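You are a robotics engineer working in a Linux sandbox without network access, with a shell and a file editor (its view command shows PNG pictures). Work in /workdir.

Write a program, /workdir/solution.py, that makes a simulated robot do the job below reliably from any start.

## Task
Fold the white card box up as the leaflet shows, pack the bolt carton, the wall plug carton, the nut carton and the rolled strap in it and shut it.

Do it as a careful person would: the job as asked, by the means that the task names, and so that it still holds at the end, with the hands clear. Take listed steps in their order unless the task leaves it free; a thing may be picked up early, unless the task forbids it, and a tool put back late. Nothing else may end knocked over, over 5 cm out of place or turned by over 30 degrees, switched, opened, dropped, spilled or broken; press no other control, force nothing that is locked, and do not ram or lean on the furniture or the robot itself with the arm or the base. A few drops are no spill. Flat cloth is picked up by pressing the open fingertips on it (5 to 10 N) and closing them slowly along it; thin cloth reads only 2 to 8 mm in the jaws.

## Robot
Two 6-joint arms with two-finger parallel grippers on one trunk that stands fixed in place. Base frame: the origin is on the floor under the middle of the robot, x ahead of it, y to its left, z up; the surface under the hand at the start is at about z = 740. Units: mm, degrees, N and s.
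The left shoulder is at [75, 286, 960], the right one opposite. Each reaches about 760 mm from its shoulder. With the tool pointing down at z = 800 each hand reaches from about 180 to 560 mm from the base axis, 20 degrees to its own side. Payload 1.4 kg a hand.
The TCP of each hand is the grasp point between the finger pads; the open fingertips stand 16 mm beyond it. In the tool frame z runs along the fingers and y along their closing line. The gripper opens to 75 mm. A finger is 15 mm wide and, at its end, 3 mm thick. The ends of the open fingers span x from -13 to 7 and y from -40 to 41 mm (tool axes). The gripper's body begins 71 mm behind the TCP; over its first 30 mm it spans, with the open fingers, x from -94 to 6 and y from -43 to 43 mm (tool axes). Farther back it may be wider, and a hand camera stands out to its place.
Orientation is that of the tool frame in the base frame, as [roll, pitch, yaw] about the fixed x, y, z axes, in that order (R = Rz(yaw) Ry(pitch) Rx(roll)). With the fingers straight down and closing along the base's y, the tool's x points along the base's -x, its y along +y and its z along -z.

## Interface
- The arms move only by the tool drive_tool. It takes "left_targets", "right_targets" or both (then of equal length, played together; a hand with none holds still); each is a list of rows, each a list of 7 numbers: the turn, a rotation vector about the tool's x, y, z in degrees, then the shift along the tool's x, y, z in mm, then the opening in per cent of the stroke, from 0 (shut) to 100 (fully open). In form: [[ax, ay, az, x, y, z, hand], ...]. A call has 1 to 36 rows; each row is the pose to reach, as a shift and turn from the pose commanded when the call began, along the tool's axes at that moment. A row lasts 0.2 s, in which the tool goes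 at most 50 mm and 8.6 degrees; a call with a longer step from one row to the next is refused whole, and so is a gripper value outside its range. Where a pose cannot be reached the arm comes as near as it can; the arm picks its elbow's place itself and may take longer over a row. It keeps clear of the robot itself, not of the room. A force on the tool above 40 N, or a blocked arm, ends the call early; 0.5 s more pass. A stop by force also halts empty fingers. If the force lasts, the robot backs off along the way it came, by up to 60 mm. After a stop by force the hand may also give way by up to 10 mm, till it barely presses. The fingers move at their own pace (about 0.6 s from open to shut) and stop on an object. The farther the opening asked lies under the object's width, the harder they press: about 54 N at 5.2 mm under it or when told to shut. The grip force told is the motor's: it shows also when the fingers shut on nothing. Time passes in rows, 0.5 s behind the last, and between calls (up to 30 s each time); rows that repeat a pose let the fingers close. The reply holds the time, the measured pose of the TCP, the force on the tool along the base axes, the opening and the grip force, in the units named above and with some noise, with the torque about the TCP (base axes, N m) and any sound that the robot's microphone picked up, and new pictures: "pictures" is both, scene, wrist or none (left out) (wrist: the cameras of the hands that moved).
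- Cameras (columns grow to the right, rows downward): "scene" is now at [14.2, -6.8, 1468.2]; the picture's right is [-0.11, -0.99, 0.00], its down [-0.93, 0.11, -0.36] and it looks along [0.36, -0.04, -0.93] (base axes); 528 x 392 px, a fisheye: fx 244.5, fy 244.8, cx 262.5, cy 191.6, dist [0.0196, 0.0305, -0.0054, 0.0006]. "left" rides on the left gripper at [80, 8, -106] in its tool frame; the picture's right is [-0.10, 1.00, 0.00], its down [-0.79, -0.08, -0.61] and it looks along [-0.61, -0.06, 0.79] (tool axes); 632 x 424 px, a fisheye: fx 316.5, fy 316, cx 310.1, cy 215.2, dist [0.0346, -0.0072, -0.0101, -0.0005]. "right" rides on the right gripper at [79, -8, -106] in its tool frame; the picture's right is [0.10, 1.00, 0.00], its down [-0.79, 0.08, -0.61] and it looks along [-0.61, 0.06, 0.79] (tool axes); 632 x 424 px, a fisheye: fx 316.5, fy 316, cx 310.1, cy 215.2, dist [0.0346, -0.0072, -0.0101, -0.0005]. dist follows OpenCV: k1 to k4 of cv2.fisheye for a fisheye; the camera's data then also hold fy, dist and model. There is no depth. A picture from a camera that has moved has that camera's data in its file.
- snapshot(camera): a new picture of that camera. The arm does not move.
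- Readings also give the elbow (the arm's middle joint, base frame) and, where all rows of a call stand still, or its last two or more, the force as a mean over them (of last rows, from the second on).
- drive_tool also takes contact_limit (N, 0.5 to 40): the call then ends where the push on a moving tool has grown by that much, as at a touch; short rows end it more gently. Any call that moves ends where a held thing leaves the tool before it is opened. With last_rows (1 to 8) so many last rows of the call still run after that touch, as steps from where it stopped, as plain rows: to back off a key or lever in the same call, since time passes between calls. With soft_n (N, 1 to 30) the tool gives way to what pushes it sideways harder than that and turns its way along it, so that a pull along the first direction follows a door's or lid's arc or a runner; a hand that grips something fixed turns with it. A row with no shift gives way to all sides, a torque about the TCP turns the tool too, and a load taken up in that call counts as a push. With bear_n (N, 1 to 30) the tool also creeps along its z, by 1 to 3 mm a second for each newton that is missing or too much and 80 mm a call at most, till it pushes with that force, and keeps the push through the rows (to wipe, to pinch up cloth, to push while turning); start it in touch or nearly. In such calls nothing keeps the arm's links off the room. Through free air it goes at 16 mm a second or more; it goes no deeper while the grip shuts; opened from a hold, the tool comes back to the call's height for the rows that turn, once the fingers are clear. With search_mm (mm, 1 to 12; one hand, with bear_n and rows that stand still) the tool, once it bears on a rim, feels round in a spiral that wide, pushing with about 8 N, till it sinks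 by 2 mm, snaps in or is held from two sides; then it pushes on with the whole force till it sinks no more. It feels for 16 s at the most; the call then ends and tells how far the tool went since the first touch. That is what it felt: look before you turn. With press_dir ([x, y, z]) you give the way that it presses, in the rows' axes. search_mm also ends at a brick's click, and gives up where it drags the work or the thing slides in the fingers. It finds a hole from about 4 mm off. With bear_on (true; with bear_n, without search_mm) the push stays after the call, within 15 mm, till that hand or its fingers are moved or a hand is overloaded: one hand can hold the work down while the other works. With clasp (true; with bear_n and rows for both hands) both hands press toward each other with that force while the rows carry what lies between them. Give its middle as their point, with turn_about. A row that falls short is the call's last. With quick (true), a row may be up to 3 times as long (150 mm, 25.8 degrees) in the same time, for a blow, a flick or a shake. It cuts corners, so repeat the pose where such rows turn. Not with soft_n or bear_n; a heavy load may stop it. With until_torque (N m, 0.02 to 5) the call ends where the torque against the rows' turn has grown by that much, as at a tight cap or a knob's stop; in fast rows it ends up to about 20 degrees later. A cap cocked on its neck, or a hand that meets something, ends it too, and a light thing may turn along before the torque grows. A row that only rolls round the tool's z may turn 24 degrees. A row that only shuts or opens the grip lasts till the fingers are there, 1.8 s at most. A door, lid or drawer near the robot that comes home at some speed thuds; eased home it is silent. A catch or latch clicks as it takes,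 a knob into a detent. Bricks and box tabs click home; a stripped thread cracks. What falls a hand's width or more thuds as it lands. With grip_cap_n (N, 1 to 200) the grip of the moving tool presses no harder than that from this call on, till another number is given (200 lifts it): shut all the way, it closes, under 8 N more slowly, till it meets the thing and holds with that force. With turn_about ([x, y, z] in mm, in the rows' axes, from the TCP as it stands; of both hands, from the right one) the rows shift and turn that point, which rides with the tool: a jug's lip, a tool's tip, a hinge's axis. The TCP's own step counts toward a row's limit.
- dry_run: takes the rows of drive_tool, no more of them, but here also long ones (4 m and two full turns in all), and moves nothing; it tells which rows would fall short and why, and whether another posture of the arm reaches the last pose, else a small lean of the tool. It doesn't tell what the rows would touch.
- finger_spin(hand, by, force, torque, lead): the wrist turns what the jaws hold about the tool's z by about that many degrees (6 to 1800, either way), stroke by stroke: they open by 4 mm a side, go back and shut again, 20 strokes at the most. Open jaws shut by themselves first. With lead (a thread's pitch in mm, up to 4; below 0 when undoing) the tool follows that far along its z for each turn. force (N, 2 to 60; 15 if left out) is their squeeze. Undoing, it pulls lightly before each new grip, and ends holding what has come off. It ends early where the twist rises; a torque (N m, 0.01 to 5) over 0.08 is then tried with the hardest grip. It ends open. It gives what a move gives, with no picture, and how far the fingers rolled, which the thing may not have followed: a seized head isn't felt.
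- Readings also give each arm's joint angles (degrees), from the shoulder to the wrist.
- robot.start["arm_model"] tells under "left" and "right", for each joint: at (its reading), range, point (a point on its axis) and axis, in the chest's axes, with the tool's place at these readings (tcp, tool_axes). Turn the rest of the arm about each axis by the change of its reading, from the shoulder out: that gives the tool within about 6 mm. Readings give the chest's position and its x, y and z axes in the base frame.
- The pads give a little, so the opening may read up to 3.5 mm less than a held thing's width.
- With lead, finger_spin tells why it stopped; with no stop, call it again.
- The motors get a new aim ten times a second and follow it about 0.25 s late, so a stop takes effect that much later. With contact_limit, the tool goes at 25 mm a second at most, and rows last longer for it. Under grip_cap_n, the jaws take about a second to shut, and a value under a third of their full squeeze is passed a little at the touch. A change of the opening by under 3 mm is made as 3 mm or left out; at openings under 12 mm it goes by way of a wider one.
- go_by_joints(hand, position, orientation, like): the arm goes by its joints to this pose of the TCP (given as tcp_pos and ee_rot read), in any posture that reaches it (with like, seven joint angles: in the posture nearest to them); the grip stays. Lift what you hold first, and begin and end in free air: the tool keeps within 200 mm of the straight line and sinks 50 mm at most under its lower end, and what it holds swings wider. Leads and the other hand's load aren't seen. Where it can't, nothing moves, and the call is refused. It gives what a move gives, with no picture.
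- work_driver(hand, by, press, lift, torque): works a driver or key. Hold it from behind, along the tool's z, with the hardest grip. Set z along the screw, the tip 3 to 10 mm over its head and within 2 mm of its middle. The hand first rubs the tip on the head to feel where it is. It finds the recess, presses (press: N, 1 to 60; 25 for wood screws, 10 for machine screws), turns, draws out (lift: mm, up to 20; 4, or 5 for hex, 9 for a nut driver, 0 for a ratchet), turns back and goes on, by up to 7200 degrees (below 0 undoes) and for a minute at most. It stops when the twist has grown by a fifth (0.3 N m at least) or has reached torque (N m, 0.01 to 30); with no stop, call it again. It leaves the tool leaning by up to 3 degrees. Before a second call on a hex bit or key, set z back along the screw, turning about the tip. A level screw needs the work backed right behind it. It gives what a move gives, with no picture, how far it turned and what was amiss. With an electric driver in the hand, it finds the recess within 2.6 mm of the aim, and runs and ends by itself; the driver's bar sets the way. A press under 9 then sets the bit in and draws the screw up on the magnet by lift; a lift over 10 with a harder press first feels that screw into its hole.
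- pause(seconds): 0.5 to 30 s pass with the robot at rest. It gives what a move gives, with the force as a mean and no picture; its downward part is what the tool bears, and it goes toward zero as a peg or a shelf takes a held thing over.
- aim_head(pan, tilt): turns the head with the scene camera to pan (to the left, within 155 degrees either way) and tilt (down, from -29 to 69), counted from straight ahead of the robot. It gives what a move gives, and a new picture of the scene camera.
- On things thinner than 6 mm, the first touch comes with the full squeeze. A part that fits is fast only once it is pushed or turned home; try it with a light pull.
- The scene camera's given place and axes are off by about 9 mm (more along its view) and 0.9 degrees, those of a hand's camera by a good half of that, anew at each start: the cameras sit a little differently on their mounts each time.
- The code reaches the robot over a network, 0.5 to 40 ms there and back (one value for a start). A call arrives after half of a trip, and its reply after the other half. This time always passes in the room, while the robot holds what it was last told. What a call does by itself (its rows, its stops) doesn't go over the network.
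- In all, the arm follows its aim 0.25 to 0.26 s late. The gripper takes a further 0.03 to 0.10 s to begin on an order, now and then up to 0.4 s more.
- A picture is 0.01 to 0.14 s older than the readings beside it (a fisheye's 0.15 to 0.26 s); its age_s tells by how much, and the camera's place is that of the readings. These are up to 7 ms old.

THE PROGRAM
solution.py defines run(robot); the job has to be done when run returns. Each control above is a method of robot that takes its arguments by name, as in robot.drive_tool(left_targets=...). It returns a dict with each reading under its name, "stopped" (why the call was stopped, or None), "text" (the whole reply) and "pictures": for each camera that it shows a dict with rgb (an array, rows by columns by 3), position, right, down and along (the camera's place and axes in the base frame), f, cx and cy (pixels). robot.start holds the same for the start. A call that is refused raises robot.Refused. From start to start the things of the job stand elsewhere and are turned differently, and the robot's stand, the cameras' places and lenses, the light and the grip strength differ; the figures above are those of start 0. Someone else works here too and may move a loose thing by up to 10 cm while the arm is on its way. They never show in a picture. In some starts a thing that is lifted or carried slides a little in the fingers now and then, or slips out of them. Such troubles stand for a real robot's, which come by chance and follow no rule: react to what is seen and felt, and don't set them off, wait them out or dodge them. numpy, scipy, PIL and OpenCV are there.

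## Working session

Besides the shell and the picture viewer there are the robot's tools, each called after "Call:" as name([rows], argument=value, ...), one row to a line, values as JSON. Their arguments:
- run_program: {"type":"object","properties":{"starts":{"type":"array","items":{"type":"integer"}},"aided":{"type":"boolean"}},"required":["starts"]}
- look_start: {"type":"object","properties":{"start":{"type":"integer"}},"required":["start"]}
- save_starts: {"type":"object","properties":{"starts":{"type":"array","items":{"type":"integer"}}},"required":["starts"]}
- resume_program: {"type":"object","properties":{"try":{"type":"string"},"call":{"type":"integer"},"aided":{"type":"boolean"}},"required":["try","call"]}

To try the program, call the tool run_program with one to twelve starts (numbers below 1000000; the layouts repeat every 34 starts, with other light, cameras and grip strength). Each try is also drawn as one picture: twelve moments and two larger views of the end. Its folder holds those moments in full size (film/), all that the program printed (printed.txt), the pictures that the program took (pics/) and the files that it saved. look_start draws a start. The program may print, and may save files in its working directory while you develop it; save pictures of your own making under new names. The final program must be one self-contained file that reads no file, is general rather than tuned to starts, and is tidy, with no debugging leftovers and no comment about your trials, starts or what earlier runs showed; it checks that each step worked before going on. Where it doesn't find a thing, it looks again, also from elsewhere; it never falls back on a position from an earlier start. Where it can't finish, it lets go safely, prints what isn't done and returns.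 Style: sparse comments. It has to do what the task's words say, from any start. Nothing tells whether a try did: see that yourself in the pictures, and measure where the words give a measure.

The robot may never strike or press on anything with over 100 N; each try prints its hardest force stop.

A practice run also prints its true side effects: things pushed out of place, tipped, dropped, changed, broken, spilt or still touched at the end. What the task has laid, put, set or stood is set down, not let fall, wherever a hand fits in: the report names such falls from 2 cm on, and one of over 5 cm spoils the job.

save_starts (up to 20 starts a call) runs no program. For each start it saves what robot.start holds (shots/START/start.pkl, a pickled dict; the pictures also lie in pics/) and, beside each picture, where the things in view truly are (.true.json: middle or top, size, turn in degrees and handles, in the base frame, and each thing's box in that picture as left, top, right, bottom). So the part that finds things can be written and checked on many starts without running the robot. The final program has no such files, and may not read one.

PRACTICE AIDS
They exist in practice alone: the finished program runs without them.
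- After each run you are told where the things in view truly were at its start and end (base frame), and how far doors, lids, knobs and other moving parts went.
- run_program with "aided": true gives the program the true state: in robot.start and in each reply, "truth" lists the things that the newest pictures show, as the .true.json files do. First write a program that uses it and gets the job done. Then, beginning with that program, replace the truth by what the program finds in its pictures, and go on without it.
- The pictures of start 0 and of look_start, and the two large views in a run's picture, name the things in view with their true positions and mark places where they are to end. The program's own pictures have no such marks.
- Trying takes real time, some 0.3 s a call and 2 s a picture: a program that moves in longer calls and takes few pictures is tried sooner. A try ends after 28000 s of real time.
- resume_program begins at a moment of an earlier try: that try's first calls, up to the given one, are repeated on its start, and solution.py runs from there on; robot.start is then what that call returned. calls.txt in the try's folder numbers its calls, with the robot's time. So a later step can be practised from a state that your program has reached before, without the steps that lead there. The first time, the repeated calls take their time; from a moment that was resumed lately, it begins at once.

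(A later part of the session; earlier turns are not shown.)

```bash
cd /workdir && cat src/a_base.py src/b_model.py src/c_arm.py
```

```text
"""Folds a flat card box, packs four fittings into it and shuts it.

A model of the folding blank is fitted to the edges in the cameras' pictures; the same fit gives the errors of the
arms' readings. Each step is checked by sight, feel or sound, and is repeated where it did not take.
"""
import contextlib
import itertools
import re

import numpy as np
import cv2
from scipy.ndimage import grey_dilation, map_coordinates
from scipy.spatial.distance import cdist
from scipy.spatial.transform import Rotation as Rot

HANDS = ('left', 'right')
DOWN = np.diag([-1.0, 1.0, -1.0])
ACROSS, ALONG, UP = np.eye(3)


class Failed(Exception):
    """A step could not be done."""


class Stopped(Failed):
    """A move ended early."""


def unit(v):
    v = np.asarray(v, float)
    return v / np.linalg.norm(v)


def rot(v):
    """Rotation matrix of a rotation vector in degrees."""
    return cv2.Rodrigues(np.radians(np.asarray(v, float)))[0]


def rotvec(R):
    return Rot.from_matrix(R[:3, :3]).as_rotvec(degrees=True)


def rx(a):
    return rot([a, 0, 0])


def rz(a):
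    return rot([0, 0, a])


def pose(p=(0, 0, 0), R=np.eye(3)):
    T = np.eye(4)
    T[:3, :3], T[:3, 3] = R, p
    return T


def inv(T):
    return pose(-T[:3, :3].T @ T[:3, 3], T[:3, :3].T)


def apply(T, p):
    return np.asarray(p, float) @ T[:3, :3].T + T[:3, 3]


def turn(point, axis, angle):
    R = rot(np.asarray(axis, float) * angle)
    return pose(point - R @ point, R)


def blend(A, B, t):
    return pose(A[:3, 3] + t * (B[:3, 3] - A[:3, 3]), A[:3, :3] @ rot(t * rotvec(A[:3, :3].T @ B[:3, :3])))


def apart(A, B):
    """Distance and angle between two poses."""
    return np.linalg.norm(B[:3, 3] - A[:3, 3]), np.linalg.norm(rotvec(A[:3, :3].T @ B[:3, :3]))


def yaw_of(T):
    return azimuth(T[:, 0])


def azimuth(v):
    return np.degrees(np.arctan2(v[1], v[0]))


def read_pose(r, h):
    return pose(r[h + '_tcp_pos'], Rot.from_euler('xyz', r[h + '_ee_rot'], degrees=True).as_matrix())


class Chain:
    """Kinematics of one arm in the base frame."""

    def __init__(self, start, h):
        m = start['arm_model'][h]
        k = [i for i, r in enumerate(m['range']) if r[1] > r[0]]
        self.k = k
        chest = np.round(np.array(start['chest position']) / 10) * 10
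        self.at = np.array(m['at'])[k]
        self.lo, self.hi = np.array(m['range'])[k].T
        self.point = np.array(m['point'])[k] + chest
        self.axis = np.array([unit(a) for a in np.array(m['axis'])[k]])
        self.tool = pose(m['tcp'] + chest, Rot.from_matrix(np.array(m['tool_axes']).T).as_matrix())

    def fk(self, q):
        T, pts, axes = np.eye(4), [], []
        for p, a, d in zip(self.point, self.axis, q - self.at):
            pts.append(apply(T, p))
            axes.append(T[:3, :3] @ a)
            T = T @ turn(p, a, d)
        return T @ self.tool, np.array(pts), np.array(axes)

    def ik(self, goal, q, steps=40):
        q = np.array(q, float)
        for _ in range(steps):
            T, pts, axes = self.fk(q)
            e = np.r_[goal[:3, 3] - T[:3, 3], 3 * rotvec(goal[:3, :3] @ T[:3, :3].T)]
            if np.abs(e).max() < 0.05:
                break
            J = np.vstack([np.radians(np.cross(axes, T[:3, 3] - pts)).T, 3 * axes.T])
            dq = np.linalg.solve(J.T @ J + 0.01 * np.eye(6), J.T @ e)
            q = np.clip(q + dq * min(1, 25 / np.abs(dq).max()), self.lo, self.hi)
        return q, np.linalg.norm(e)


class Camera:
    """Fisheye camera; T is its pose in whatever frame the points are given in."""

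    def __init__(self, pic):
        self.rgb = pic['rgb']
        self.f = np.array([pic['f'], pic.get('fy', pic['f'])])
        self.c = np.array([pic['cx'], pic['cy']])
        self.k = np.array(pic.get('dist', [0, 0, 0, 0]), float)
        R = np.array([pic['right'], pic['down'], pic['along']], float).T
        self.T = pose(pic['position'], Rot.from_matrix(R).as_matrix())

    def warp(self, t):
        t2 = t * t
        return t * (1 + t2 * (self.k[0] + t2 * (self.k[1] + t2 * (self.k[2] + t2 * self.k[3]))))

    def pixel(self, q):
        r = np.hypot(q[..., 0], q[..., 1]) + 1e-9
        t = np.minimum(np.arctan2(r, q[..., 2]), 1.5)
        return q[..., :2] * (self.warp(t) / r)[..., None] * self.f + self.c

    def project(self, p):
        return self.pixel(apply(inv(self.T), p))


# The blank, in its own frame: origin under the middle of the floor, x across, y toward the lid.
CARD = 3.0


def mirrored(half):
    return half + [(-x, y) for x, y in half[::-1]]


def make_panels():
    """name: (parent, point on the crease, crease axis, outline)"""
    p = {'floor': (None, (0, 0), (1, 0), mirrored([(101.5, -76.5), (101.5, 76.5)])),
         'wall': ('floor', (0, -76.6), (-1, 0), mirrored([(98, -129.6), (98, -76.6)])),
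         'top': ('wall', (0, -129.6), (-1, 0), mirrored([(98, -136.3), (98, -129.6)])),
         'inner': ('top', (0, -136.3), (-1, 0), mirrored([(40, -187.5), (41, -190), (73, -190), (74, -187.5),
                                                          (96, -187.5), (98, -136.3)])),
         'back': ('floor', (0, 76.6), (1, 0), mirrored([(98, 76.6), (98, 129.9)])),
         'lid': ('back', (0, 129.9), (1, 0), mirrored([(97, 129.9), (97, 273)])),
         'flap': ('lid', (0, 273), (1, 0), mirrored([(93, 273), (81, 318)]))}
    for s, end in ((-1, 'near'), (1, 'far')):
        def shape(points, t=1):
            points = [(s * x, t * y) for x, y in points]
            return points[::s * t]
        p[end + ' side'] = ('floor', (s * 101.5, 0), (0, -s),
                            shape([(101.5, -74), (154.5, -74), (154.5, 74), (101.5, 74)]))
        for t, which in ((-1, 'front'), (1, 'back')):
            p[f'{end} {which} ear'] = (end + ' side', (0, t * 73.2), (t, 0),
                                       shape([(104, 73.2), (153, 73.2), (153, 113), (143, 132), (104, 132)], t))
        p[end + ' wing'] = ('lid', (s * 97, 0), (0, -s),
                            shape([(97, 135), (110, 139), (122, 150), (133, 166), (142, 186), (142, 249), (97, 266)]))
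    return {k: (parent, np.r_[at, CARD / 2], np.r_[axis, 0.0], np.array(outline, float))
            for k, (parent, at, axis, outline) in p.items()}


PANELS = make_panels()


def unfold(frame, angles):
    """Pose of each panel: it takes points of the flat blank to where they now are."""
    poses = {}
    for name, (parent, at, axis, _) in PANELS.items():
        poses[name] = frame if parent is None else poses[parent] @ turn(at, axis, angles.get(name, 0))
    return poses


def outline_distance(outline, p):
    """Distance of plane points from a polygon, negative inside."""
    a, d = outline, np.roll(outline, -1, 0) - outline
    w = p[:, None] - a
    t = np.clip((w * d).sum(2) / (d * d).sum(1), 0, 1)
    gap = np.linalg.norm(w - t[..., None] * d, axis=2).min(1)
    spans = (w[..., 1] >= 0) != (w[..., 1] >= d[:, 1])
    beyond = (w[..., 0] * d[:, 1] - w[..., 1] * d[:, 0]) * d[:, 1] < 0
    return np.where((spans & beyond).sum(1) % 2, -gap, gap)


def beads(capsules):
    """Rows of x, y, z, radius along capsules."""
    return np.vstack([np.c_[np.linspace(a, b, n), np.linspace(*np.broadcast_to(r, 2), n)]
                      for a, b, r in capsules for n in [int(np.linalg.norm(np.subtract(b, a)) / np.min(r) / 0.8) + 2]])


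def hand_beads(opening):
    parts = [((x, -32, z), (x, 32, z), 12) for x in (-84, -64, -44, -24, -5) for z in (-82, -93)]
    parts += [((-44, 0, -110), (-44, 0, -150), 31), ((-10, 0, -112), (75, 0, -122), 11),
              ((88, -6, -118), (88, 6, -118), 20)]
    for s in (-1, 1):
        for z, back in zip((14, 8, 1, -7, -16, -26, -37, -48, -60), (-5, -10, -15, -20, -25, -32, -42, -55, -80)):
            r = 1.5 + 0.125 * (16 - z)
            y = s * (opening / 2 + r)
            parts.append(((7 - r, y, z), (back + r, y, z), r))
    return beads(parts)


def arm_beads(chain, q, opening):
    """Spheres that fill the arm and the hand, in the base frame."""
    T, p, axis = chain.fk(q)
    along = rot(13.7 * axis[2]) @ unit(p[3] - p[2])
    knee = p[3] - 195 * along
    arm = beads([(p[0], p[1], 45), (p[1], p[2], 34), (p[2], knee, 46), (knee, p[3], 28), (p[2], p[3], 28),
                 (p[3] - 6 * axis[3], p[3] + 6 * axis[3], 35), (p[3], p[4], 30),
                 (p[4] - 45 * axis[4], p[4] + 35 * axis[4], 35)])
    hand = hand_beads(opening)
    return np.vstack([arm, np.c_[apply(T, hand[:, :3]), hand[:, 3]]])


def bead_gap(a, b):
    return (cdist(a[:, :3], b[:, :3]) - a[:, 3:] - b[:, 3]).min()


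def plate_gap(balls):
    """Clearance from the plate that carries the arms."""
    b = balls[balls[:, 3] < 40]
    return (np.hypot(np.maximum(b[:, 0] - 160, 0), np.maximum(b[:, 2] - 860, 0)) - b[:, 3]).min()


def block_gap(balls, blocks):
    """Least clearance from things on the bench, each given by its outline and its top."""
    return min([(np.hypot(np.maximum(outline_distance(outline, balls[:, :2]), 0), np.maximum(balls[:, 2] - top, 0))
                 - balls[:, 3]).min() for outline, top in blocks], default=999)


def card_gaps(balls, poses):
    """Least clearance between the spheres and each panel."""
    gaps = {}
    for name, T in poses.items():
        p = apply(inv(T), balls[:, :3])
        side = np.maximum(outline_distance(PANELS[name][3], p[:, :2]), 0)
        gaps[name] = (np.hypot(side, np.maximum(np.abs(p[:, 2] - CARD / 2) - CARD / 2, 0)) - balls[:, 3]).min()
    return gaps


def touching(poses, name, point, R, opening=0, tip=(0, 0, 16)):
    """Tool pose with the tip at a panel's point, backed off its outer face until the hand just touches it."""
    hand, out = hand_beads(opening), -poses[name][:3, 2]
    T = pose(apply(poses[name], point) + 70 * out - R @ tip, R)
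    for _ in range(12):
        T[:3, 3] -= out * card_gaps(np.c_[apply(T, hand[:, :3]), hand[:, 3]], {name: poses[name]})[name]
    return T


def rectangle(length, width):
    return np.array([(1, -1, 0), (1, 1, 0), (-1, 1, 0), (-1, -1, 0)]) * [length / 2, width / 2, 0]


ITEM_HEIGHT, BOARD_HEIGHT, BENCH_DEPTH = 22, 12, 510
BOARD = rectangle(190, 280)
# name: (outline, width in the jaws, place on the box's floor)
ITEMS = {'bolt carton': (rectangle(112, 36), 36, (-28, -26)),
         'wall plug carton': (rectangle(75, 40), 40, (-52, 30)),
         'nut carton': (rectangle(55, 40), 40, (22, 30)),
         'rolled strap': (np.array([rz(a) @ [24, 0, 0] for a in range(0, 360, 20)]), 48, (60, -24))}


# The arms

TIP = np.array([0.0, 0.0, 16.0])
STROKE = 75.0
SOFT = np.array([0.19, 0.19, 0.19, 2.3, 3.0, 5.7])  # give of the motors, degrees per N m
FLEX = np.array([0.1, 0.08, 0.05, 0.6, 0.6, 0.8])  # give beyond the motors, which no reading shows
DRAG = np.array([0.1, 0.38, 0.33, 0.5, 0.5, 0.4])  # lag from friction, degrees
PLAY = np.array([0.11, 0.08, 0.03, 0.1, 0.1, 0.12])


def aim(lean, heading, camera):
    """Tool axes: leaning from straight down toward heading, with the camera's side toward the azimuth `camera`."""
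    return rot(rz(heading) @ [0, -lean, 0]) @ rz(camera - 180) @ DOWN


def place(p, R, point=TIP):
    """Tool pose that puts its `point` at p."""
    return pose(np.asarray(p, float) - R @ point, R)


class Arm:
    """One arm. Poses given to it are true ones; `zero` holds the errors of its joint readings."""

    def __init__(self, job, h):
        self.job, self.h = job, h
        self.chain = Chain(job.now, h)
        self.zero = np.zeros(6)
        self.opening = min(STROKE, job.now[h + '_opening'])
        self.point, self.adrift, self.recovering = TIP, False, False
        self.resync()
        self.seen_at = self.aimed

    def resync(self):
        self.cmd, self.push, self.drag = read_pose(self.job.now, self.h), np.zeros(3), np.zeros(6)
        self.aimed = self.joints

    def set_zero(self, zero):
        self.aimed, self.zero = self.aimed + zero - self.zero, zero

    @property
    def other(self):
        return self.job.arms[self.h == 'left']

    @property
    def busy(self):
        return self.push.any() or self.gap > self.opening + 2

    @property
    def readings(self):
        return np.array(self.job.now[self.h + '_joint angles'])[self.chain.k]

    @property
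    def joints(self):
        return self.readings + self.sag(self.readings, self.push, self.point)[0]

    @property
    def tool(self):
        return self.chain.fk(self.joints)[0]

    @property
    def goal(self):
        return self.chain.fk(self.aimed)[0]

    @property
    def force(self):
        return np.array(self.job.now[self.h + '_wrist_force'])

    @property
    def gap(self):
        return self.job.now[self.h + '_opening']

    def beads(self):
        return arm_beads(self.chain, self.joints, self.gap)

    def sag(self, q, push, point):
        """How far the joints lie from their readings, and the torque that the push takes."""
        T, pts, axes = self.chain.fk(q)
        weight = np.cross(axes, apply(T, [-20, 0, -110]) - pts)[:, 2] * -0.008
        torque = np.cross(axes, apply(T, point) - pts) @ push / 1000
        return self.zero + FLEX * (weight - torque) - PLAY * self.drag / DRAG, torque

    def solve(self, T):
        """Joint angles for a pose, or None."""
        x, y = T[:2, 3] - self.chain.point[0, :2]
        swing = np.degrees(np.arctan2(y, x)) * np.sign(self.chain.axis[0, 2])
        for roll in (0, 80, -80):
            q, miss = self.chain.ik(T, [swing, 40, 90, 40, 90, roll], 60)
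            if miss < 0.5:
                return q

    def reach(self, T):
        q = self.solve(T)
        if q is None:
            raise Failed(f'the {self.h} arm cannot reach {T[:3, 3].round()}')
        return q

    def rows(self, path, openings, forces, point, step):
        """Commands that lead through the poses, allowing for the joints' give and friction."""
        rows, q, drag = [], self.aimed, self.drag
        was = self.goal, self.opening, self.push
        for now in zip(path, openings, forces):
            n = int(np.divide(apart(was[0], now[0]), [step, 7]).max()) + 1
            for t in np.arange(1, n + 1) / n:
                T, gap, F = blend(was[0], now[0], t), was[1] + t * (now[1] - was[1]), was[2] + t * (now[2] - was[2])
                before, (q, miss) = q, self.chain.ik(T, q)
                if miss > 6:
                    self.drag = drag
                    raise Failed(f'the {self.h} arm cannot reach {T[:3, 3].round()}')
                self.drag = np.clip(self.drag + 4 * (q - before), -DRAG, DRAG)
                sag, torque = self.sag(q, F, point)
                command = np.clip(q - sag + SOFT * torque + self.drag, self.chain.lo, self.chain.hi)
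                rows.append((self.chain.fk(command)[0], gap))
            was = now
        self.aimed = q
        return rows

    def move(self, path, opening=None, force=(0, 0, 0), point=TIP, step=35, still=0, **limits):
        """Drives through the poses, leaning on the joints so as to push with `force` at `point` there."""
        path = path if isinstance(path, list) else [path]
        if np.ndim(opening) == 0 and opening is not None:
            self.opening = opening
        openings = np.broadcast_to(self.opening if opening is None else opening, len(path))
        forces = np.broadcast_to(np.asarray(force, float), (len(path), 3))
        rows = self.rows(path, openings, forces, point, step)
        self.push, self.point = forces[-1], point
        self.send(rows + rows[-1:] * still, **limits)

    def play(self, plan, **options):
        """Moves through rows of pose, opening and force."""
        poses, openings, forces = zip(*plan)
        self.move(list(poses), openings, forces, **{'step': 14, **options})

    def grip(self, opening, still=3):
        self.move(self.goal, opening, self.push, self.point, still=still)

    def lift(self, height):
        """Eases off and rises."""
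        self.move([self.goal, pose(height * UP) @ self.goal], point=self.point, step=25, still=1)

    def send(self, rows, **limits):
        """Plays commanded poses. A stop lets both arms go slack, so the other one is set to work again."""
        while rows:
            part, last = [], self.cmd
            for G, gap in rows:
                n = int(np.divide(apart(last, G), [48, 8.3]).max()) + 1
                part += [(blend(last, G, (i + 1) / n), gap) for i in range(n)]
                last = G
            part, rows = part[:36], part[36:]
            targets = [[*rotvec(E), *E[:3, 3], float(np.clip(100 * gap / STROKE, 0, 100))]
                       for G, gap in part for E in [inv(self.cmd) @ G]]
            reply = self.job.call('drive_tool', **{self.h + '_targets': targets}, **limits)
            self.cmd, self.opening = part[-1]
            if reply['stopped'] or 'out of reach' in reply['text']:
                self.cmd, self.adrift = read_pose(reply, self.h), True
            if reply['stopped']:
                other = self.other
                held, other.cmd, other.adrift = other.cmd, read_pose(reply, other.h), True
                if other.busy and not self.recovering:
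                    other.recovering = True
                    try:
                        other.send([(held, other.opening)] * 2)
                    finally:
                        other.recovering = False
                row = re.search(r'row (\d+)', reply['stopped'])
                if self.job.carried or 'held thing' not in reply['stopped'] or not row:
                    self.resync()
                    raise Stopped(f"the {self.h} arm was {reply['stopped']}")
                rows = part[int(row[1]) - 1:] + rows

    def verify(self):
        """A free arm that lies far from its command has been stopped between two calls."""
        shift, angle = apart(self.cmd, read_pose(self.job.now, self.h))
        if not self.busy and (shift > 22 or angle > 4):
            self.resync()
            self.adrift = True

    def anchor(self):
        """After a stop the commanded pose is only roughly known; this sets it anew."""
        if self.adrift:
            self.adrift = False
            angles = Rot.from_matrix(self.cmd[:3, :3]).as_euler('xyz', degrees=True)
            try:
                self.job.call('go_by_joints', hand=self.h, position=self.cmd[:3, 3].tolist(),
                              orientation=angles.tolist(), like=list(self.job.now[self.h + '_joint angles']))
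            except self.job.robot.Refused:
                self.adrift = True
```

```bash
cd /workdir && cat src/d_sight.py
```

```text
# Sight

NAMES = list(PANELS)
PARENT = np.array([NAMES.index(PANELS[name][0] or name) for name in NAMES])
SLOTS = [np.array([(s * 38, -72), (s * 38, -67), (s * 74, -67), (s * 74, -72)][::s], float) for s in (1, -1)]
CORNER = np.array([-170, -200])


def label_map():
    """Which panel each square millimetre of the flat blank belongs to, -1 for none."""
    labels = np.full((530, 341), -1, np.int32)
    for k, name in enumerate(NAMES):
        cv2.fillPoly(labels, [np.int32((PANELS[name][3] - CORNER) * 16)], k, shift=4)
    return labels


LABELS = label_map()


def label_at(p):
    i = np.clip(np.nan_to_num(p[..., :2] - CORNER).round(), 0, [340, 529]).astype(int)
    return LABELS[i[..., 1], i[..., 0]]


def make_edges(length=16):
    """Short pieces of the blank's cut edges and creases."""
    rows = []
    for k, name in enumerate(NAMES):
        parent, _, _, outline = PANELS[name]
        for ring in [outline] + SLOTS * (parent is None):
            for a, b in zip(ring, np.roll(ring, -1, 0)):
                size = np.linalg.norm(b - a)
                if size < 9:
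                    continue
                t, n = (b - a) / size, int(np.ceil(size / length))
                out = np.array([t[1], -t[0]])
                for s in (np.arange(n) + 0.5) / n:
                    p = a + t * (1.5 + s * (size - 3))
                    other = label_at(p + 1.6 * out) if ring is outline else -1
                    if other < 0 or NAMES[other] == parent:
                        rows.append([k, other >= 0, *p, CARD / 2, *(t * (size - 3) / n / 2), 0, *out, 0])
    rows = np.array(rows)
    return rows[:, 0].astype(int), rows[:, 1] > 0, rows[:, 2:5], rows[:, 5:8], rows[:, 8:]


EDGE_PANEL, EDGE_CREASE, EDGE_AT, EDGE_HALF, EDGE_OUT = make_edges()


def carried_by(name):
    return [name] + [n for k in NAMES if PANELS[k][0] == name for n in carried_by(k)]


EDGE_ON = {name: np.isin(EDGE_PANEL, [NAMES.index(n) for n in carried_by(name)]) for name in NAMES}


def first_card(eye, points, poses, *skip):
    """The first panel along each ray from the eye through the points (-1 for none), and how far off it is."""
    rays = points - eye
    rays /= np.linalg.norm(rays, axis=1)[:, None]
    first, nearest = np.full(len(points), -1), np.full(len(points), np.inf)
    for k, T in enumerate(poses):
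        e, d = (eye - T[:3, 3]) @ T[:3, :3], rays @ T[:3, :3]
        t = (CARD / 2 - e[2]) / (d[:, 2] + 1e-9)
        hit = (t > 0) & (t < nearest) & (label_at(e + t[:, None] * d) == k)
        for panels in skip:
            hit &= panels != k
        first[hit], nearest[hit] = k, t[hit]
    return first, nearest


def tucked_away(angles):
    """Marks the panels that lie out of sight between or behind others."""
    names = []
    if angles['wall'] > 75 and angles['top'] + angles['inner'] > 160:
        names += ['near front ear', 'far front ear']
    if angles['back'] > 75 and angles['lid'] > 80:
        names += ['near wing', 'far wing', 'near back ear', 'far back ear', 'flap', 'inner']
    return np.isin(NAMES, names)


def sample(image, uv, outside):
    return map_coordinates(image, [uv[..., 1], uv[..., 0]], order=1, cval=outside)


RIM = 1.09
FAINT = 0.045
NEUTRAL = 0.35
# Logarithms of red over green and of blue over green, counted from white; some range from pale to deep.
COLOURS = {'card': [(0, 0)], 'board': [(-0.22, -0.1)], 'wood': [(0.2, -0.38)], 'bolt carton': [(-0.38, 0.45)],
           'nut carton': [(0.85, -0.12)], 'chipboard': [(0.27, -0.78), (0.36, -0.87)],
           'wall plug carton': np.linspace((0.07, -0.88), (0.24, -1.5), 5),
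           'rolled strap': np.linspace((0.62, -0.92), (0.76, -1.26), 3)}


class View(Camera):
    """A picture made ready for finding the card's edges in it."""

    def __init__(self, pic, arm):
        super().__init__(pic)
        self.arm, self.name, self.read = arm, arm.h if arm else 'scene', self.T
        self.grey = cv2.GaussianBlur(self.rgb[..., 2].astype(np.float32), (0, 0), 0.7) + 12
        level = np.log(cv2.GaussianBlur(self.rgb.astype(np.float32), (0, 0), 0.8) + 6)
        self.hue, self.warmth = level[..., [0, 2]] - level[..., 1:2], level[..., 0] - level[..., 2]
        if arm:
            self.on_tool, self.bare = inv(read_pose(arm.job.now, arm.h)) @ self.T, arm.joints - arm.zero

    def mask(self, balls):
        """Notes where the robot hides the view."""
        hidden = np.zeros(self.grey.shape, np.uint8)
        q = apply(inv(self.T), balls[:, :3])
        far = np.linalg.norm(q, axis=1)
        keep = (far > np.maximum(1.1 * balls[:, 3], 60)) & (q[:, 2] > 0.15 * far)
        for (u, v), r in zip(self.pixel(q[keep]), np.arcsin(balls[keep, 3] / far[keep]) * self.f[0]):
            cv2.circle(hidden, (int(u), int(v)), int(1.1 * r + 2), 1, -1)
        rgb = self.rgb.astype(int)
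        dark = (rgb.max(2) < 0.42 * np.percentile(rgb.max(2), 92)) & (rgb[..., 0] < 1.3 * rgb[..., 2] + 6)
        dark = cv2.dilate(cv2.morphologyEx(dark.astype(np.uint8), cv2.MORPH_OPEN, np.ones((7, 7))), np.ones((5, 5)))
        near = cv2.dilate(hidden, np.ones((31, 31)))
        v, u = np.indices(hidden.shape)
        rim = np.hypot(u - self.c[0], v - self.c[1]) > RIM * self.f[0]
        self.hidden = (hidden | (dark & near) | rim).astype(np.float32)

    def edges(self, frame, angles):
        """The pieces of edge that should show: index, place, pixel, half length and normal in pixels, and
        whether it is known that the normal points to the darker side."""
        poses, eye = np.array(list(unfold(frame, angles).values())), self.T[:3, 3]
        bend = np.array([angles.get(n, 0) for n in NAMES])[EDGE_PANEL]
        i = np.flatnonzero((~EDGE_CREASE | (bend > 30)) & ~tucked_away(angles)[EDGE_PANEL])
        own, crease = EDGE_PANEL[i], EDGE_CREASE[i]
        joined = np.where(crease, PARENT[own], own)
        p, half, out = (np.einsum('nij,nj->ni', poses[own, :3, :3], x[i]) for x in (EDGE_AT, EDGE_HALF, EDGE_OUT))
        p += poses[own, :3, 3]
        far = np.linalg.norm(eye - p, axis=1)
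        across = np.cross(half, eye - p)
        across *= (np.sign((across * out).sum(1)) / (np.linalg.norm(across, axis=1) + 1e-9))[:, None]
        beyond = first_card(eye, p + across * (3 + far / 150)[:, None], poses)[0]
        # Faces are the brighter the more they look upward, and a cut edge is dark.
        side = np.sign(((eye - poses[:, :3, 3]) * poses[:, :3, 2]).sum(1))
        face = poses[:, :3, 2] * side[:, None]
        lighter = np.where(beyond < 0, 1, face[own, 2] - face[beyond, 2])
        cut = ~crease & ((out * (eye - p)).sum(1) > 0.25 * far)
        sure, sign = cut | (np.abs(lighter) > 0.45), np.where(lighter < -0.45, -1, 1)
        corner = (face[own] + face[joined]) / np.maximum(1 + (face[own] * face[joined]).sum(1), 0.5)[:, None]
        corner *= np.where(cut, sign, 1)[:, None]
        p = p + CARD / 2 * np.where((side[own] == side[joined])[:, None], corner, across)
        clear = first_card(eye, p, poses, own, joined)[1] > far - 3
        uv = self.project(p)
        t = self.project(p + half) - uv
        size = np.linalg.norm(t, axis=1)
        normal = t[:, ::-1] * [1, -1] / (size[:, None] + 1e-9)
        normal *= (sign * np.sign(((self.project(p + across) - uv) * normal).sum(1)))[:, None]
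        ok = clear & (sure | ~crease) & (size > 0.8) & (sample(self.hidden, uv, 1) < 0.5)
        return [x[ok] for x in (i, p, uv, t, normal, sure)]

    def contrast(self, uv, t, normal, sure, reach):
        """Offsets along the normals and the step in brightness at each; NaN where it is hidden."""
        s = np.arange(-reach - 1, reach + 1.01, 0.5)
        q = uv[:, None, None] + s[:, None, None] * normal[:, None, None]
        q = q + np.linspace(-1, 1, 7)[:, None] * t[:, None, None]
        level, warmth = (sample(image, q, 1).mean(2) for image in (self.grey, self.warmth))
        step = (level[:, :-4] - level[:, 4:]) / np.maximum(level[:, :-4], level[:, 4:])
        warmer = warmth[:, 4:] - warmth[:, :-4]
        step = np.where(sure[:, None], np.maximum(step + 0.6 * warmer, -0.35 * step), np.abs(step))
        hidden = sample(self.hidden, q[:, :, ::3], 1).max(2) > 0.1
        return s[2:-2], np.where(hidden[:, :-4] | hidden[:, 4:], np.nan, step)

    def support(self, t, sure, step):
        """What each step in brightness tells for an edge there, or against it."""
        worth = np.minimum(np.linalg.norm(t, axis=1) / 5, 1) * np.where(sure, 1, 0.4)
        return np.nan_to_num(np.clip(step / np.where(sure, 0.28, 0.18)[:, None], 0, 1) - NEUTRAL) * worth[:, None]

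    def whitest(self):
        """Hue of the palest things in view."""
        blue, usable = self.rgb[..., 2], (self.hidden == 0) & (self.rgb.max(2) < 250)
        return np.median(self.hue[usable & (blue >= np.percentile(blue[usable], 95))], 0)

    def likeness(self, name):
        """1 where the picture has that thing's colour, -1 where it has another, 0 where it is hidden."""
        red, blue = cv2.split(self.hue - self.white)
        gaps = {k: np.min([np.hypot(red - r, blue - b) for r, b in np.float32(shades)], 0)
                for k, shades in COLOURS.items()}
        own = gaps.pop(name)
        like = np.clip((np.min(list(gaps.values()), 0) - own) / 0.12, -1, 1)
        like[self.rgb.max(2) < (0.4 if name == 'card' else 0.12) * np.percentile(self.rgb.max(2), 95)] = -1
        if name in ITEMS:
            like = cv2.morphologyEx(like, cv2.MORPH_CLOSE, np.ones((7, 7) if self.arm else (3, 3)))
        return (like * (1 - self.hidden)).astype(np.float32)

    def match(self, like, shape, at, reach, cell, yaws, rim):
        """Best place for a shape (sets of points, each a convex piece) on the level plane through `at`:
        gives its score, from -1 to 1, and its pose."""
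        eye = self.T[:3, 3]
        z = at[2] + min(ITEM_HEIGHT, np.median(np.vstack(shape)[:, 2]))

        def shadow(p):
            return (eye + (p - eye) * (z - eye[2]) / np.minimum(p[:, 2:] - eye[2], -20) - at)[:, :2] / cell
        shadows = [[shadow(apply(pose(at, rz(yaw)), piece)) for piece in shape] for yaw in yaws]
        m, n = int(max(np.abs(np.vstack(s)).max() for s in shadows) + rim / cell) + 2, int(reach / cell)
        x, y = np.meshgrid(*[np.arange(-m - n, m + n + 1) * cell] * 2)
        flat = sample(like, self.project(np.stack([at[0] + x, at[1] + y, z + 0 * x], -1)), 0)
        best, disc = (-1, None), cv2.getStructuringElement(cv2.MORPH_ELLIPSE, (2 * int(rim / cell) + 1,) * 2)
        for yaw, pieces in zip(yaws, shadows):
            inside = np.zeros((2 * m + 1,) * 2, np.float32)
            for piece in pieces:
                cv2.fillConvexPoly(inside, cv2.convexHull(np.int32((piece + m) * 16)), 1, shift=4)
            around = cv2.dilate(inside, disc) - inside
            scores = cv2.matchTemplate(flat, (inside / inside.sum() - around / around.sum()) / 2, cv2.TM_CCORR)
            _, score, _, (i, j) = cv2.minMaxLoc(scores)
            if score > best[0]:
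                best = score, pose(at + [(i - n) * cell, (j - n) * cell, 0], rz(yaw))
        return best

    def find(self, name, shape, at, reach, cell, yaws, rim):
        """A coarse match, then a fine one."""
        like = self.likeness(name)
        _, T = self.match(like, shape, np.asarray(at, float), reach, cell, yaws, rim)
        near = yaw_of(T) + np.linspace(-1, 1, 9) * (yaws[1] - yaws[0]) if len(yaws) > 1 else yaws
        return self.match(like, shape, T[:3, 3], 8 * cell, cell / 2.5, near, rim)

    def fingertip(self, guess):
        """Pixel of the dark fingertip's end near the guess, or None."""
        u, v = np.int32(guess) - [24, 26]
        window = cv2.resize(self.rgb[v:v + 56, u:u + 48].max(2).astype(np.float32), None, fx=4, fy=4,
                            interpolation=cv2.INTER_CUBIC)
        dark, light = np.percentile(window, [5, 60])
        _, labels, stats, _ = cv2.connectedComponentsWithStats((window < (dark + light) / 2).astype(np.uint8))
        if light < 2.5 * dark or len(stats) < 2:
            return None
        k = 1 + stats[1:, 4].argmax()
        top = stats[k, 1]
        columns = np.flatnonzero(labels[min(top + 12, 223)] == k)
        if top > 4 and 27 <= len(columns) <= 40:
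            return np.array([u + columns.mean() / 4 - 0.375, v + top / 4 - 0.5])


SLACK = np.array([0.1, 0.13, 0.16, 0.4, 0.4, 0.4])
PIVOT = np.array([0, -78.0, 0])


class Belief:
    """Where the box is, how it is folded, and how far off the arms' readings and the cameras' mounts are."""

    def __init__(self):
        spreads = {'box': [1, 1, 1], 'tilt': [0.05], 'bench': [3], 'scene mount': [5, 5, 7, 0.7, 0.7, 0.7]}
        for h in HANDS:
            spreads.update({h + ' zero': [1, 1, 1, 1.8, 1.8, 2.5], h + ' slack': SLACK,
                            h + ' mount': [3, 3, 4, 0.4, 0.4, 0.4]})
        spreads.update({name: [0.3] for name in NAMES[1:]})
        ends = np.cumsum([len(s) for s in spreads.values()])
        self.index = {k: np.arange(e - len(s), e) for (k, s), e in zip(spreads.items(), ends)}
        self.x = np.zeros(ends[-1])
        self.P = np.diag(np.concatenate(list(spreads.values())) ** 2.0)
        self['bench'] = 740

    def __getitem__(self, key):
        x = self.x[self.index[key]]
        return x if len(x) > 1 else x[0]

    def __setitem__(self, key, value):
        self.x[self.index[key]] = value

    def spread(self, key):
        return np.sqrt(self.P.diagonal()[self.index[key]])

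    def copy(self):
        twin = Belief()
        twin.x, twin.P = self.x.copy(), self.P.copy()
        return twin

    def reset(self, key, value, spread):
        i = self.index[key]
        self.x[i], self.P[i], self.P[:, i] = value, 0, 0
        self.P[i, i] = np.square(spread)

    def loosen(self, key, spread, keep=1.0):
        i = self.index[key]
        self.x[i] *= keep
        self.P[i] *= keep
        self.P[:, i] *= keep
        self.P[i, i] += np.square(spread)

    @property
    def footing(self):
        x, y, yaw = self['box']
        return pose([x, y, self['bench']], rz(yaw))

    @property
    def frame(self):
        return self.footing @ turn(PIVOT, ACROSS, self['tilt'])

    @property
    def angles(self):
        return {name: self[name] for name in NAMES[1:]}

    def aim_view(self, view):
        """Puts the view's camera where it is believed to be. Gives the motions that its unknowns stand for."""
        T, moves, h = view.read, [], view.name
        if view.arm:
            tool, pts, axes = view.arm.chain.fk(view.bare + self[h + ' zero'] + self[h + ' slack'])
            T = tool @ view.on_tool
            moves = [(i, p, a) for k in (' zero', ' slack') for i, p, a in zip(self.index[h + k], pts, axes)]
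        view.T = T = T @ pose(self[h + ' mount'][:3], rot(self[h + ' mount'][3:]))
        return moves + list(zip(self.index[h + ' mount'], [None] * 3 + [T[:3, 3]] * 3, [*T[:3, :3].T] * 2))

    def slopes(self, view, moves, p, normal, i=None):
        """How far each point moves along its normal in the picture with each unknown."""
        uv = view.project(p)
        g = np.stack([((view.project(p + 0.1 * e) - uv) * normal).sum(1) * 10 for e in np.eye(3)], 1)

        def slope(at, axis):
            return g @ axis if at is None else np.radians((np.cross(axis, p - at) * g).sum(1))
        J = np.zeros((len(p), len(self.x)))
        for k, at, axis in moves:
            J[:, k] = -slope(at, axis)
        if i is not None:
            F = self.footing
            J[:, self.index['box']] = np.c_[g[:, :2], slope(F[:3, 3], UP)]
            J[:, self.index['tilt'][0]] = slope(apply(F, PIVOT), F[:3, 0])
            J[:, self.index['bench']] = g[:, 2:]
            for name, T in list(unfold(self.frame, self.angles).items())[1:]:
                _, at, axis, _ = PANELS[name]
                J[:, self.index[name][0]] = EDGE_ON[name][i] * slope(apply(T, at), T[:3, :3] @ axis)
        return J

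    def fit_fingers(self, view):
        """Learns where a hand's camera sits from the tips of its open fingers."""
        for side in (-1, 1):
            moves = self.aim_view(view)[-6:]
            mount = self[view.name + ' mount']
            p = apply(view.T @ inv(view.on_tool @ pose(mount[:3], rot(mount[3:]))), [[6.5, side * 40, 16]] * 2)
            guess = view.project(p[0])
            seen = view.fingertip(guess)
            if seen is not None:
                J = self.slopes(view, moves, p, np.eye(2))
                weight = np.linalg.inv(J @ self.P @ J.T + 0.8 * np.eye(2))
                if (seen - guess) @ weight @ (seen - guess) < 16:
                    gain = self.P @ J.T @ weight
                    self.x, self.P = self.x + gain @ (seen - guess), self.P - gain @ J @ self.P

    def measure(self, views, reach):
        """For all pieces of edge in view: slopes, offsets, steps in brightness, support and distance."""
        parts = []
        for view in views:
            moves = self.aim_view(view)
            i, p, uv, t, normal, sure = view.edges(self.frame, self.angles)
            s, step = view.contrast(uv, t, normal, sure, reach)
            parts.append((self.slopes(view, moves, p, normal, i), np.nan_to_num(step), view.support(t, sure, step),
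                          np.linalg.norm(p - view.T[:3, 3], axis=1)))
        return s, *(np.concatenate(x) for x in zip(*parts))

    def fit(self, views):
        """Fits the model's edges to the pictures: a random search first, then least squares.
        Gives the support found and the share of the edges that showed."""
        x0, weight, random = self.x.copy(), np.linalg.inv(self.P), np.random.default_rng(0)
        P, reach = self.P, np.inf
        while reach > 9:
            J = self.measure(views, 1)[1]
            if len(J) < 6:
                self.x = x0
                return 0.0, 0.0
            reach = int(np.clip(3 * np.percentile(np.sqrt(((J @ P) * J).sum(1)), 85), 4, min(90, reach / 2)))
            s, J, _, support, _ = self.measure(views, reach)
            best, widths = np.zeros((1, len(x0))), np.maximum(reach / np.array([4, 8, 14]), 1.2)
            for width in widths:
                d = np.arange(-int(3 * width), int(3 * width) + 1)[None] / 2
                table = grey_dilation(support, structure=-0.35 * (d / width) ** 2)
                table[:, [0, -1]] = 0
                draws = random.normal(size=(2400, len(x0))) @ np.linalg.cholesky(P).T
                dx = np.vstack([best, np.resize(best, draws.shape) + draws * random.uniform(0.3, 1.3, (2400, 1))])
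                k = np.clip((dx @ J.T - s[0]) * 2 + 0.5, 0, len(s) - 1).astype(int)
                off = self.x - x0 + dx
                score = table[np.arange(len(J)), k].sum(1) - 0.5 * ((off @ weight) * off).sum(1) * 0.35
                best, P = dx[np.argsort(-score)[:12]], self.narrowed(weight, J, width)
            self.x, P = self.x + best[0], self.narrowed(weight, J, 1.5 * widths[-1])
        for reach in (5, 3, 2.5):
            s, J, step, support, far = self.measure(views, np.ceil(reach))
            peak = (step >= np.roll(step, 1, 1)) & (step >= np.roll(step, -1, 1)) & (step > FAINT)
            peak[:, [0, -1]] = False
            k = (peak * np.sqrt(np.clip(step, 0, 0.5)) * np.maximum(0, 1 - 0.6 * (s / reach) ** 2)).argmax(1)
            n = np.flatnonzero(k > 0)
            a, b, c = (step[n, k[n] + d] for d in (-1, 0, 1))
            J, miss = J[n], s[k[n]] + 0.25 * (a - c) / (a - 2 * b + c - 1e-9)
            noise = np.hypot(reach / 4, 200 / far[n]) * np.clip(0.15 / b, 1, 2)
            dx = np.zeros(len(x0))
            for soft in (9, 3, 1.5, 1):
                w = 1 / (noise ** 2 + (miss - J @ dx) ** 2 / soft)
                P = np.linalg.inv(weight + (J.T * w) @ J)
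                dx = P @ (J.T @ (w * miss) - weight @ (self.x - x0))
            self.x = self.x + dx
        self.P = (P + P.T) / 2
        total, share = self.judge(views)
        return total - 0.17 * (self.x - x0) @ weight @ (self.x - x0), share

    @staticmethod
    def narrowed(weight, J, width):
        P = np.linalg.inv(weight + J.T @ J * 4 / (len(J) * width ** 2))
        return (P + P.T) / 2

    def judge(self, views):
        total, most = 0.0, 1e-9
        for view in views:
            self.aim_view(view)
            _, _, uv, t, normal, sure = view.edges(self.frame, self.angles)
            step = view.contrast(uv, t, normal, sure, 1.5)[1]
            total += view.support(t, sure, step).max(1).sum()
            most += view.support(t, sure, step * 0 + 1).max(1).sum()
        return total, total / most
```

```bash
cd /workdir && cat src/e_job.py
```

```text
# The state of the job

PARKED = np.array([-45, 15, 100, 60, 90, 0.0])


def between(q0, q1, step=7):
    return list(np.linspace(q0, q1, int(np.abs(q1 - q0).max() / step) + 2)[1:])


def solid(outline, height):
    return [np.vstack([outline, outline + height * UP])]


def better(fit, bolder):
    return bolder if bolder[0] > fit[0] + 5 else fit


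class Job:
    """The robot, and what it knows of the box and the bench."""

    def __init__(self, robot):
        self.robot, self.now = robot, dict(robot.start)
        self.belief = Belief()
        self.arms = self.left, self.right = Arm(self, 'left'), Arm(self, 'right')
        self.white, self.items, self.unpacked = {}, {}, list(ITEMS)
        self.edge = self.board = self.grasp = self.carried = None
        self.clicks = self.stops = 0
        self.buckle = np.zeros(3)

    def call(self, control, **arguments):
        reply = dict(getattr(self.robot, control)(**arguments))
        self.clicks += str(reply.get('heard')).count('click')
        stops = int(re.match(r'\d+', str(reply.get('stops so far', self.stops)))[0])
        if stops > self.stops:
            self.stops, reply['stopped'] = stops, reply.get('stopped') or 'stopped by force'
        self.now.update(reply)
        return reply

    def wait(self, seconds):
        if self.call('pause', seconds=seconds)['stopped']:
            for arm in self.arms:
                arm.resync()
                arm.adrift = True
            raise Stopped('an arm was stopped by force')

    @property
    def frame(self):
        return self.belief.frame

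    @property
    def angles(self):
        return self.belief.angles

    def at(self, p, R, point=TIP):
        """Tool pose from a place and axes in the box's frame."""
        return self.frame @ place(p, R, point)

    def along(self, v):
        return self.frame[:3, :3] @ v

    # Seeing

    def drift(self, arm, q):
        """The slack in an arm's joints is new after a long move."""
        keep = np.exp(-np.abs(q - arm.seen_at).max() / 30 - 0.05)
        self.belief.loosen(arm.h + ' slack', SLACK * np.sqrt(1 - keep ** 2), keep)
        arm.seen_at = q
        self.trim()

    def trim(self):
        for arm in self.arms:
            arm.set_zero(self.belief[arm.h + ' zero'] + self.belief[arm.h + ' slack'])

    def view(self, camera):
        arm = self.arms[HANDS.index(camera)] if camera in HANDS else None
        view = View(self.call('snapshot', camera=camera)['pictures'][camera], arm)
        if arm:
            self.drift(arm, arm.aimed)
        self.belief.aim_view(view)
        view.mask(np.vstack([a.beads() + [0, 0, 0, 4 * (a is not arm)] for a in self.arms]))
        view.white = self.white.setdefault(camera, view.whitest())
        return view

    def search(self, belief, view, reach, yaws):
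        """Sets the box where its outline matches the white in the picture."""
        shape = [apply(T, np.c_[PANELS[name][3], np.full(len(PANELS[name][3]), CARD)])
                 for name, T in unfold(turn(PIVOT, ACROSS, belief['tilt']), belief.angles).items()]
        _, T = view.find('card', shape, belief.footing[:3, 3], reach, 6, yaws, 24)
        belief.reset('box', [*T[:2, 3], yaw_of(T)], [9, 9, 2.5])

    def fit(self, prior, views, cases):
        """Best fit over the ranges of the unknown angles: support, share of the edges seen, and the belief."""
        best = None
        for case in cases:
            for values in itertools.product(*[np.linspace(a, b, int((b - a + 14) / 15) + 1) for a, b in case.values()]):
                belief = prior.copy()
                for (name, (a, b)), value in zip(case.items(), values):
                    belief.reset(name, value, 6 if b > a else 2)
                trial = *belief.fit(views), belief
                best = trial if best is None or trial[0] > best[0] else best
        return best

    def look(self, *cameras, stray=1.0, unknown={}, loose={}):
        """Takes pictures and brings the belief up to date. `unknown` gives a range for each crease that may
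        lie anywhere in it, or a list of such cases; `loose` a spread for those that may have shifted a little."""
        views = [self.view(camera) for camera in cameras]
        cases = unknown if isinstance(unknown, list) else [unknown]
        self.belief.loosen('box', [stray, stray, stray / 2.5])
        for name, spread in loose.items():
            self.belief.loosen(name, spread)
        support, share, belief = self.fit(self.belief, views, cases)
        was, leeway = self.belief['box'][:2], 25 + 3 * self.belief.spread('box')[0]
        if share < 0.35:
            wider = self.belief.copy()
            for name, spread in {'box': [8, 8, 2], **dict.fromkeys(loose, 8)}.items():
                wider.loosen(name, spread)
            support, share, belief = better((support, share, belief), self.fit(wider, views, cases))
        if share < 0.5 and (self.carried or not any(arm.busy for arm in self.arms)):
            if 'scene' not in cameras:
                views.append(self.view('scene'))
                support, share, belief = self.fit(self.belief, views, cases)
            moved = self.belief.copy()
            for name in cases[0]:
                moved[name] = belief[name]
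            self.search(moved, next(v for v in views if not v.arm), 150, moved['box'][2] + np.arange(-48, 49, 6))
            support, share, belief = better((support, share, belief), self.fit(moved, views, cases))
        if share > 0.25 or unknown:
            self.belief = belief
        for view in views:
            self.belief.aim_view(view)
        self.trim()
        if np.linalg.norm(self.belief['box'][:2] - was) > leeway:
            raise Failed('the box has been moved')

    def spot(self, name, view, at, reach):
        """Looks for an item in a picture, and notes it if it is there."""
        outline, bench = ITEMS[name][0], self.belief['bench']
        yaws = np.arange(0, 180, 9) if len(outline) == 4 else [0]
        cell = 2 if view.arm else 3.5
        at = [*at[:2], min(at[2], bench + BOARD_HEIGHT)]
        score, T = view.find(name, solid(outline, ITEM_HEIGHT), at, reach, cell, yaws, 9)
        if score < 0.5 or T[0, 3] > self.edge + BENCH_DEPTH:
            return False
        grid = np.c_[np.mgrid[-80:81:5, -50:51:5].reshape(2, -1).T, np.zeros(33 * 21)]
        around = view.project(apply(T, grid[np.abs(outline_distance(outline[:, :2], grid[:, :2]) - 14) < 9]))
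        board, wood = ((sample(view.likeness(ground), around, 0) > 0).sum() for ground in ('board', 'wood'))
        inside = outline_distance(PANELS['floor'][3], apply(inv(self.frame), T[None, :3, 3])[:, :2])[0] < 0
        z = bench + (CARD if inside else BOARD_HEIGHT * (board > 0.7 * wood))
        if abs(z - T[2, 3]) > 1:
            score, T = view.find(name, solid(outline, ITEM_HEIGHT), [*T[:2, 3], z], 40, cell, yaws, 9)
        self.items[name] = T
        return True

    # Moving

    def blocks(self):
        """Outline and top of what stands on the bench, and of the leaflet behind it."""
        bench, found = self.belief['bench'], []
        if self.board is not None:
            outline = apply(self.board, BOARD)[:, :2]
            found += [(outline, bench + BOARD_HEIGHT),
                      (rectangle(600, 600)[:, :2] + [self.edge + 300, outline[:, 1].min() - 320], bench + 50)]
            leaflet = rectangle(200, 900)[:, :2] + [self.edge + 462, outline[:, 1].max() + 480]
            found += [(leaflet + [0.36 * z, 0], bench + z + 60) for z in range(0, 300, 60)]
        return found + [(apply(T, ITEMS[name][0])[:, :2], T[2, 3] + ITEM_HEIGHT) for name, T in self.items.items()]

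    def clearance(self, arm, q, opening, scene):
        balls, (poses, other, blocks) = arm_beads(arm.chain, q, opening), scene
        height = (balls[:, 2] - balls[:, 3]).min() - self.belief['bench']
        return np.array([min(card_gaps(balls, poses).values()), bead_gap(balls, other),
                         min(height, plate_gap(balls)), block_gap(balls, blocks)])

    def travel(self, arm, T, opening):
        """Takes a hand to a pose through free air, as low as is safe."""
        arm.verify()
        q1 = arm.reach(T)
        self.drift(arm, q1)
        q0, scene = arm.aimed, (unfold(self.frame, self.angles), arm.other.beads(), self.blocks())
        ends = np.minimum(self.clearance(arm, q0, arm.opening, scene), self.clearance(arm, q1, opening, scene))
        need, best = np.minimum(ends - 3, [14, 30, 10, 14]), None
        for height in (0, 45, 80, 120, 170, 230, 290):
            vias = [arm.chain.ik(pose(UP * max(0, self.belief['bench'] + height - apply(G, TIP)[2])) @ G, q)[0]
                    for G, q in ((arm.goal, q0), (T, q1))]
            vias = np.clip(vias, arm.chain.lo + [5, 5, 15, 5, 5, 5], arm.chain.hi - 5)
            legs = between(q0, vias[0], 3), between(*vias), between(vias[1], q1, 3)
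            gaps = [arm.opening] * len(legs[0]) + list(np.linspace(arm.opening, opening, len(legs[1])))
            gaps += [opening] * len(legs[2])
            way = sum(legs, [])
            short = min((self.clearance(arm, q, gap, scene) - need).min() for q, gap in zip(way, gaps))
            if best is None or short > best[0]:
                best = short, way, gaps
            if short >= 0:
                break
        arm.move([arm.chain.fk(q)[0] for q in best[1][:-1]] + [T], best[2], step=45, still=2)
        arm.anchor()

    def approach(self, arm, target, opening, *cameras, **sight):
        """Travels to the pose that target() gives and looks from there, again if that shifts the pose."""
        for _ in range(3):
            T = target()
            self.travel(arm, T, opening)
            self.look(arm.h, *cameras, **sight)
            if apart(T, target())[0] < 12:
                return

    def park(self, arm):
        self.travel(arm, arm.chain.fk(PARKED)[0], 36)

    def back_off(self, arm):
        arm.aimed, self.carried = arm.joints, None
        arm.move(arm.goal, arm.gap + 14 if 1 < arm.gap < 60 else None, point=arm.point, still=3)
        arm.move(pose(15 * UP) @ arm.goal @ pose([0, 0, -25]), still=1)

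    def insist(self, what, arm, act, check, tries=4):
        """Acts until the check passes."""
        for attempt in range(tries):
            try:
                act(attempt)
            except Stopped:
                self.back_off(arm)
            if check():
                return
        raise Failed(what)
```

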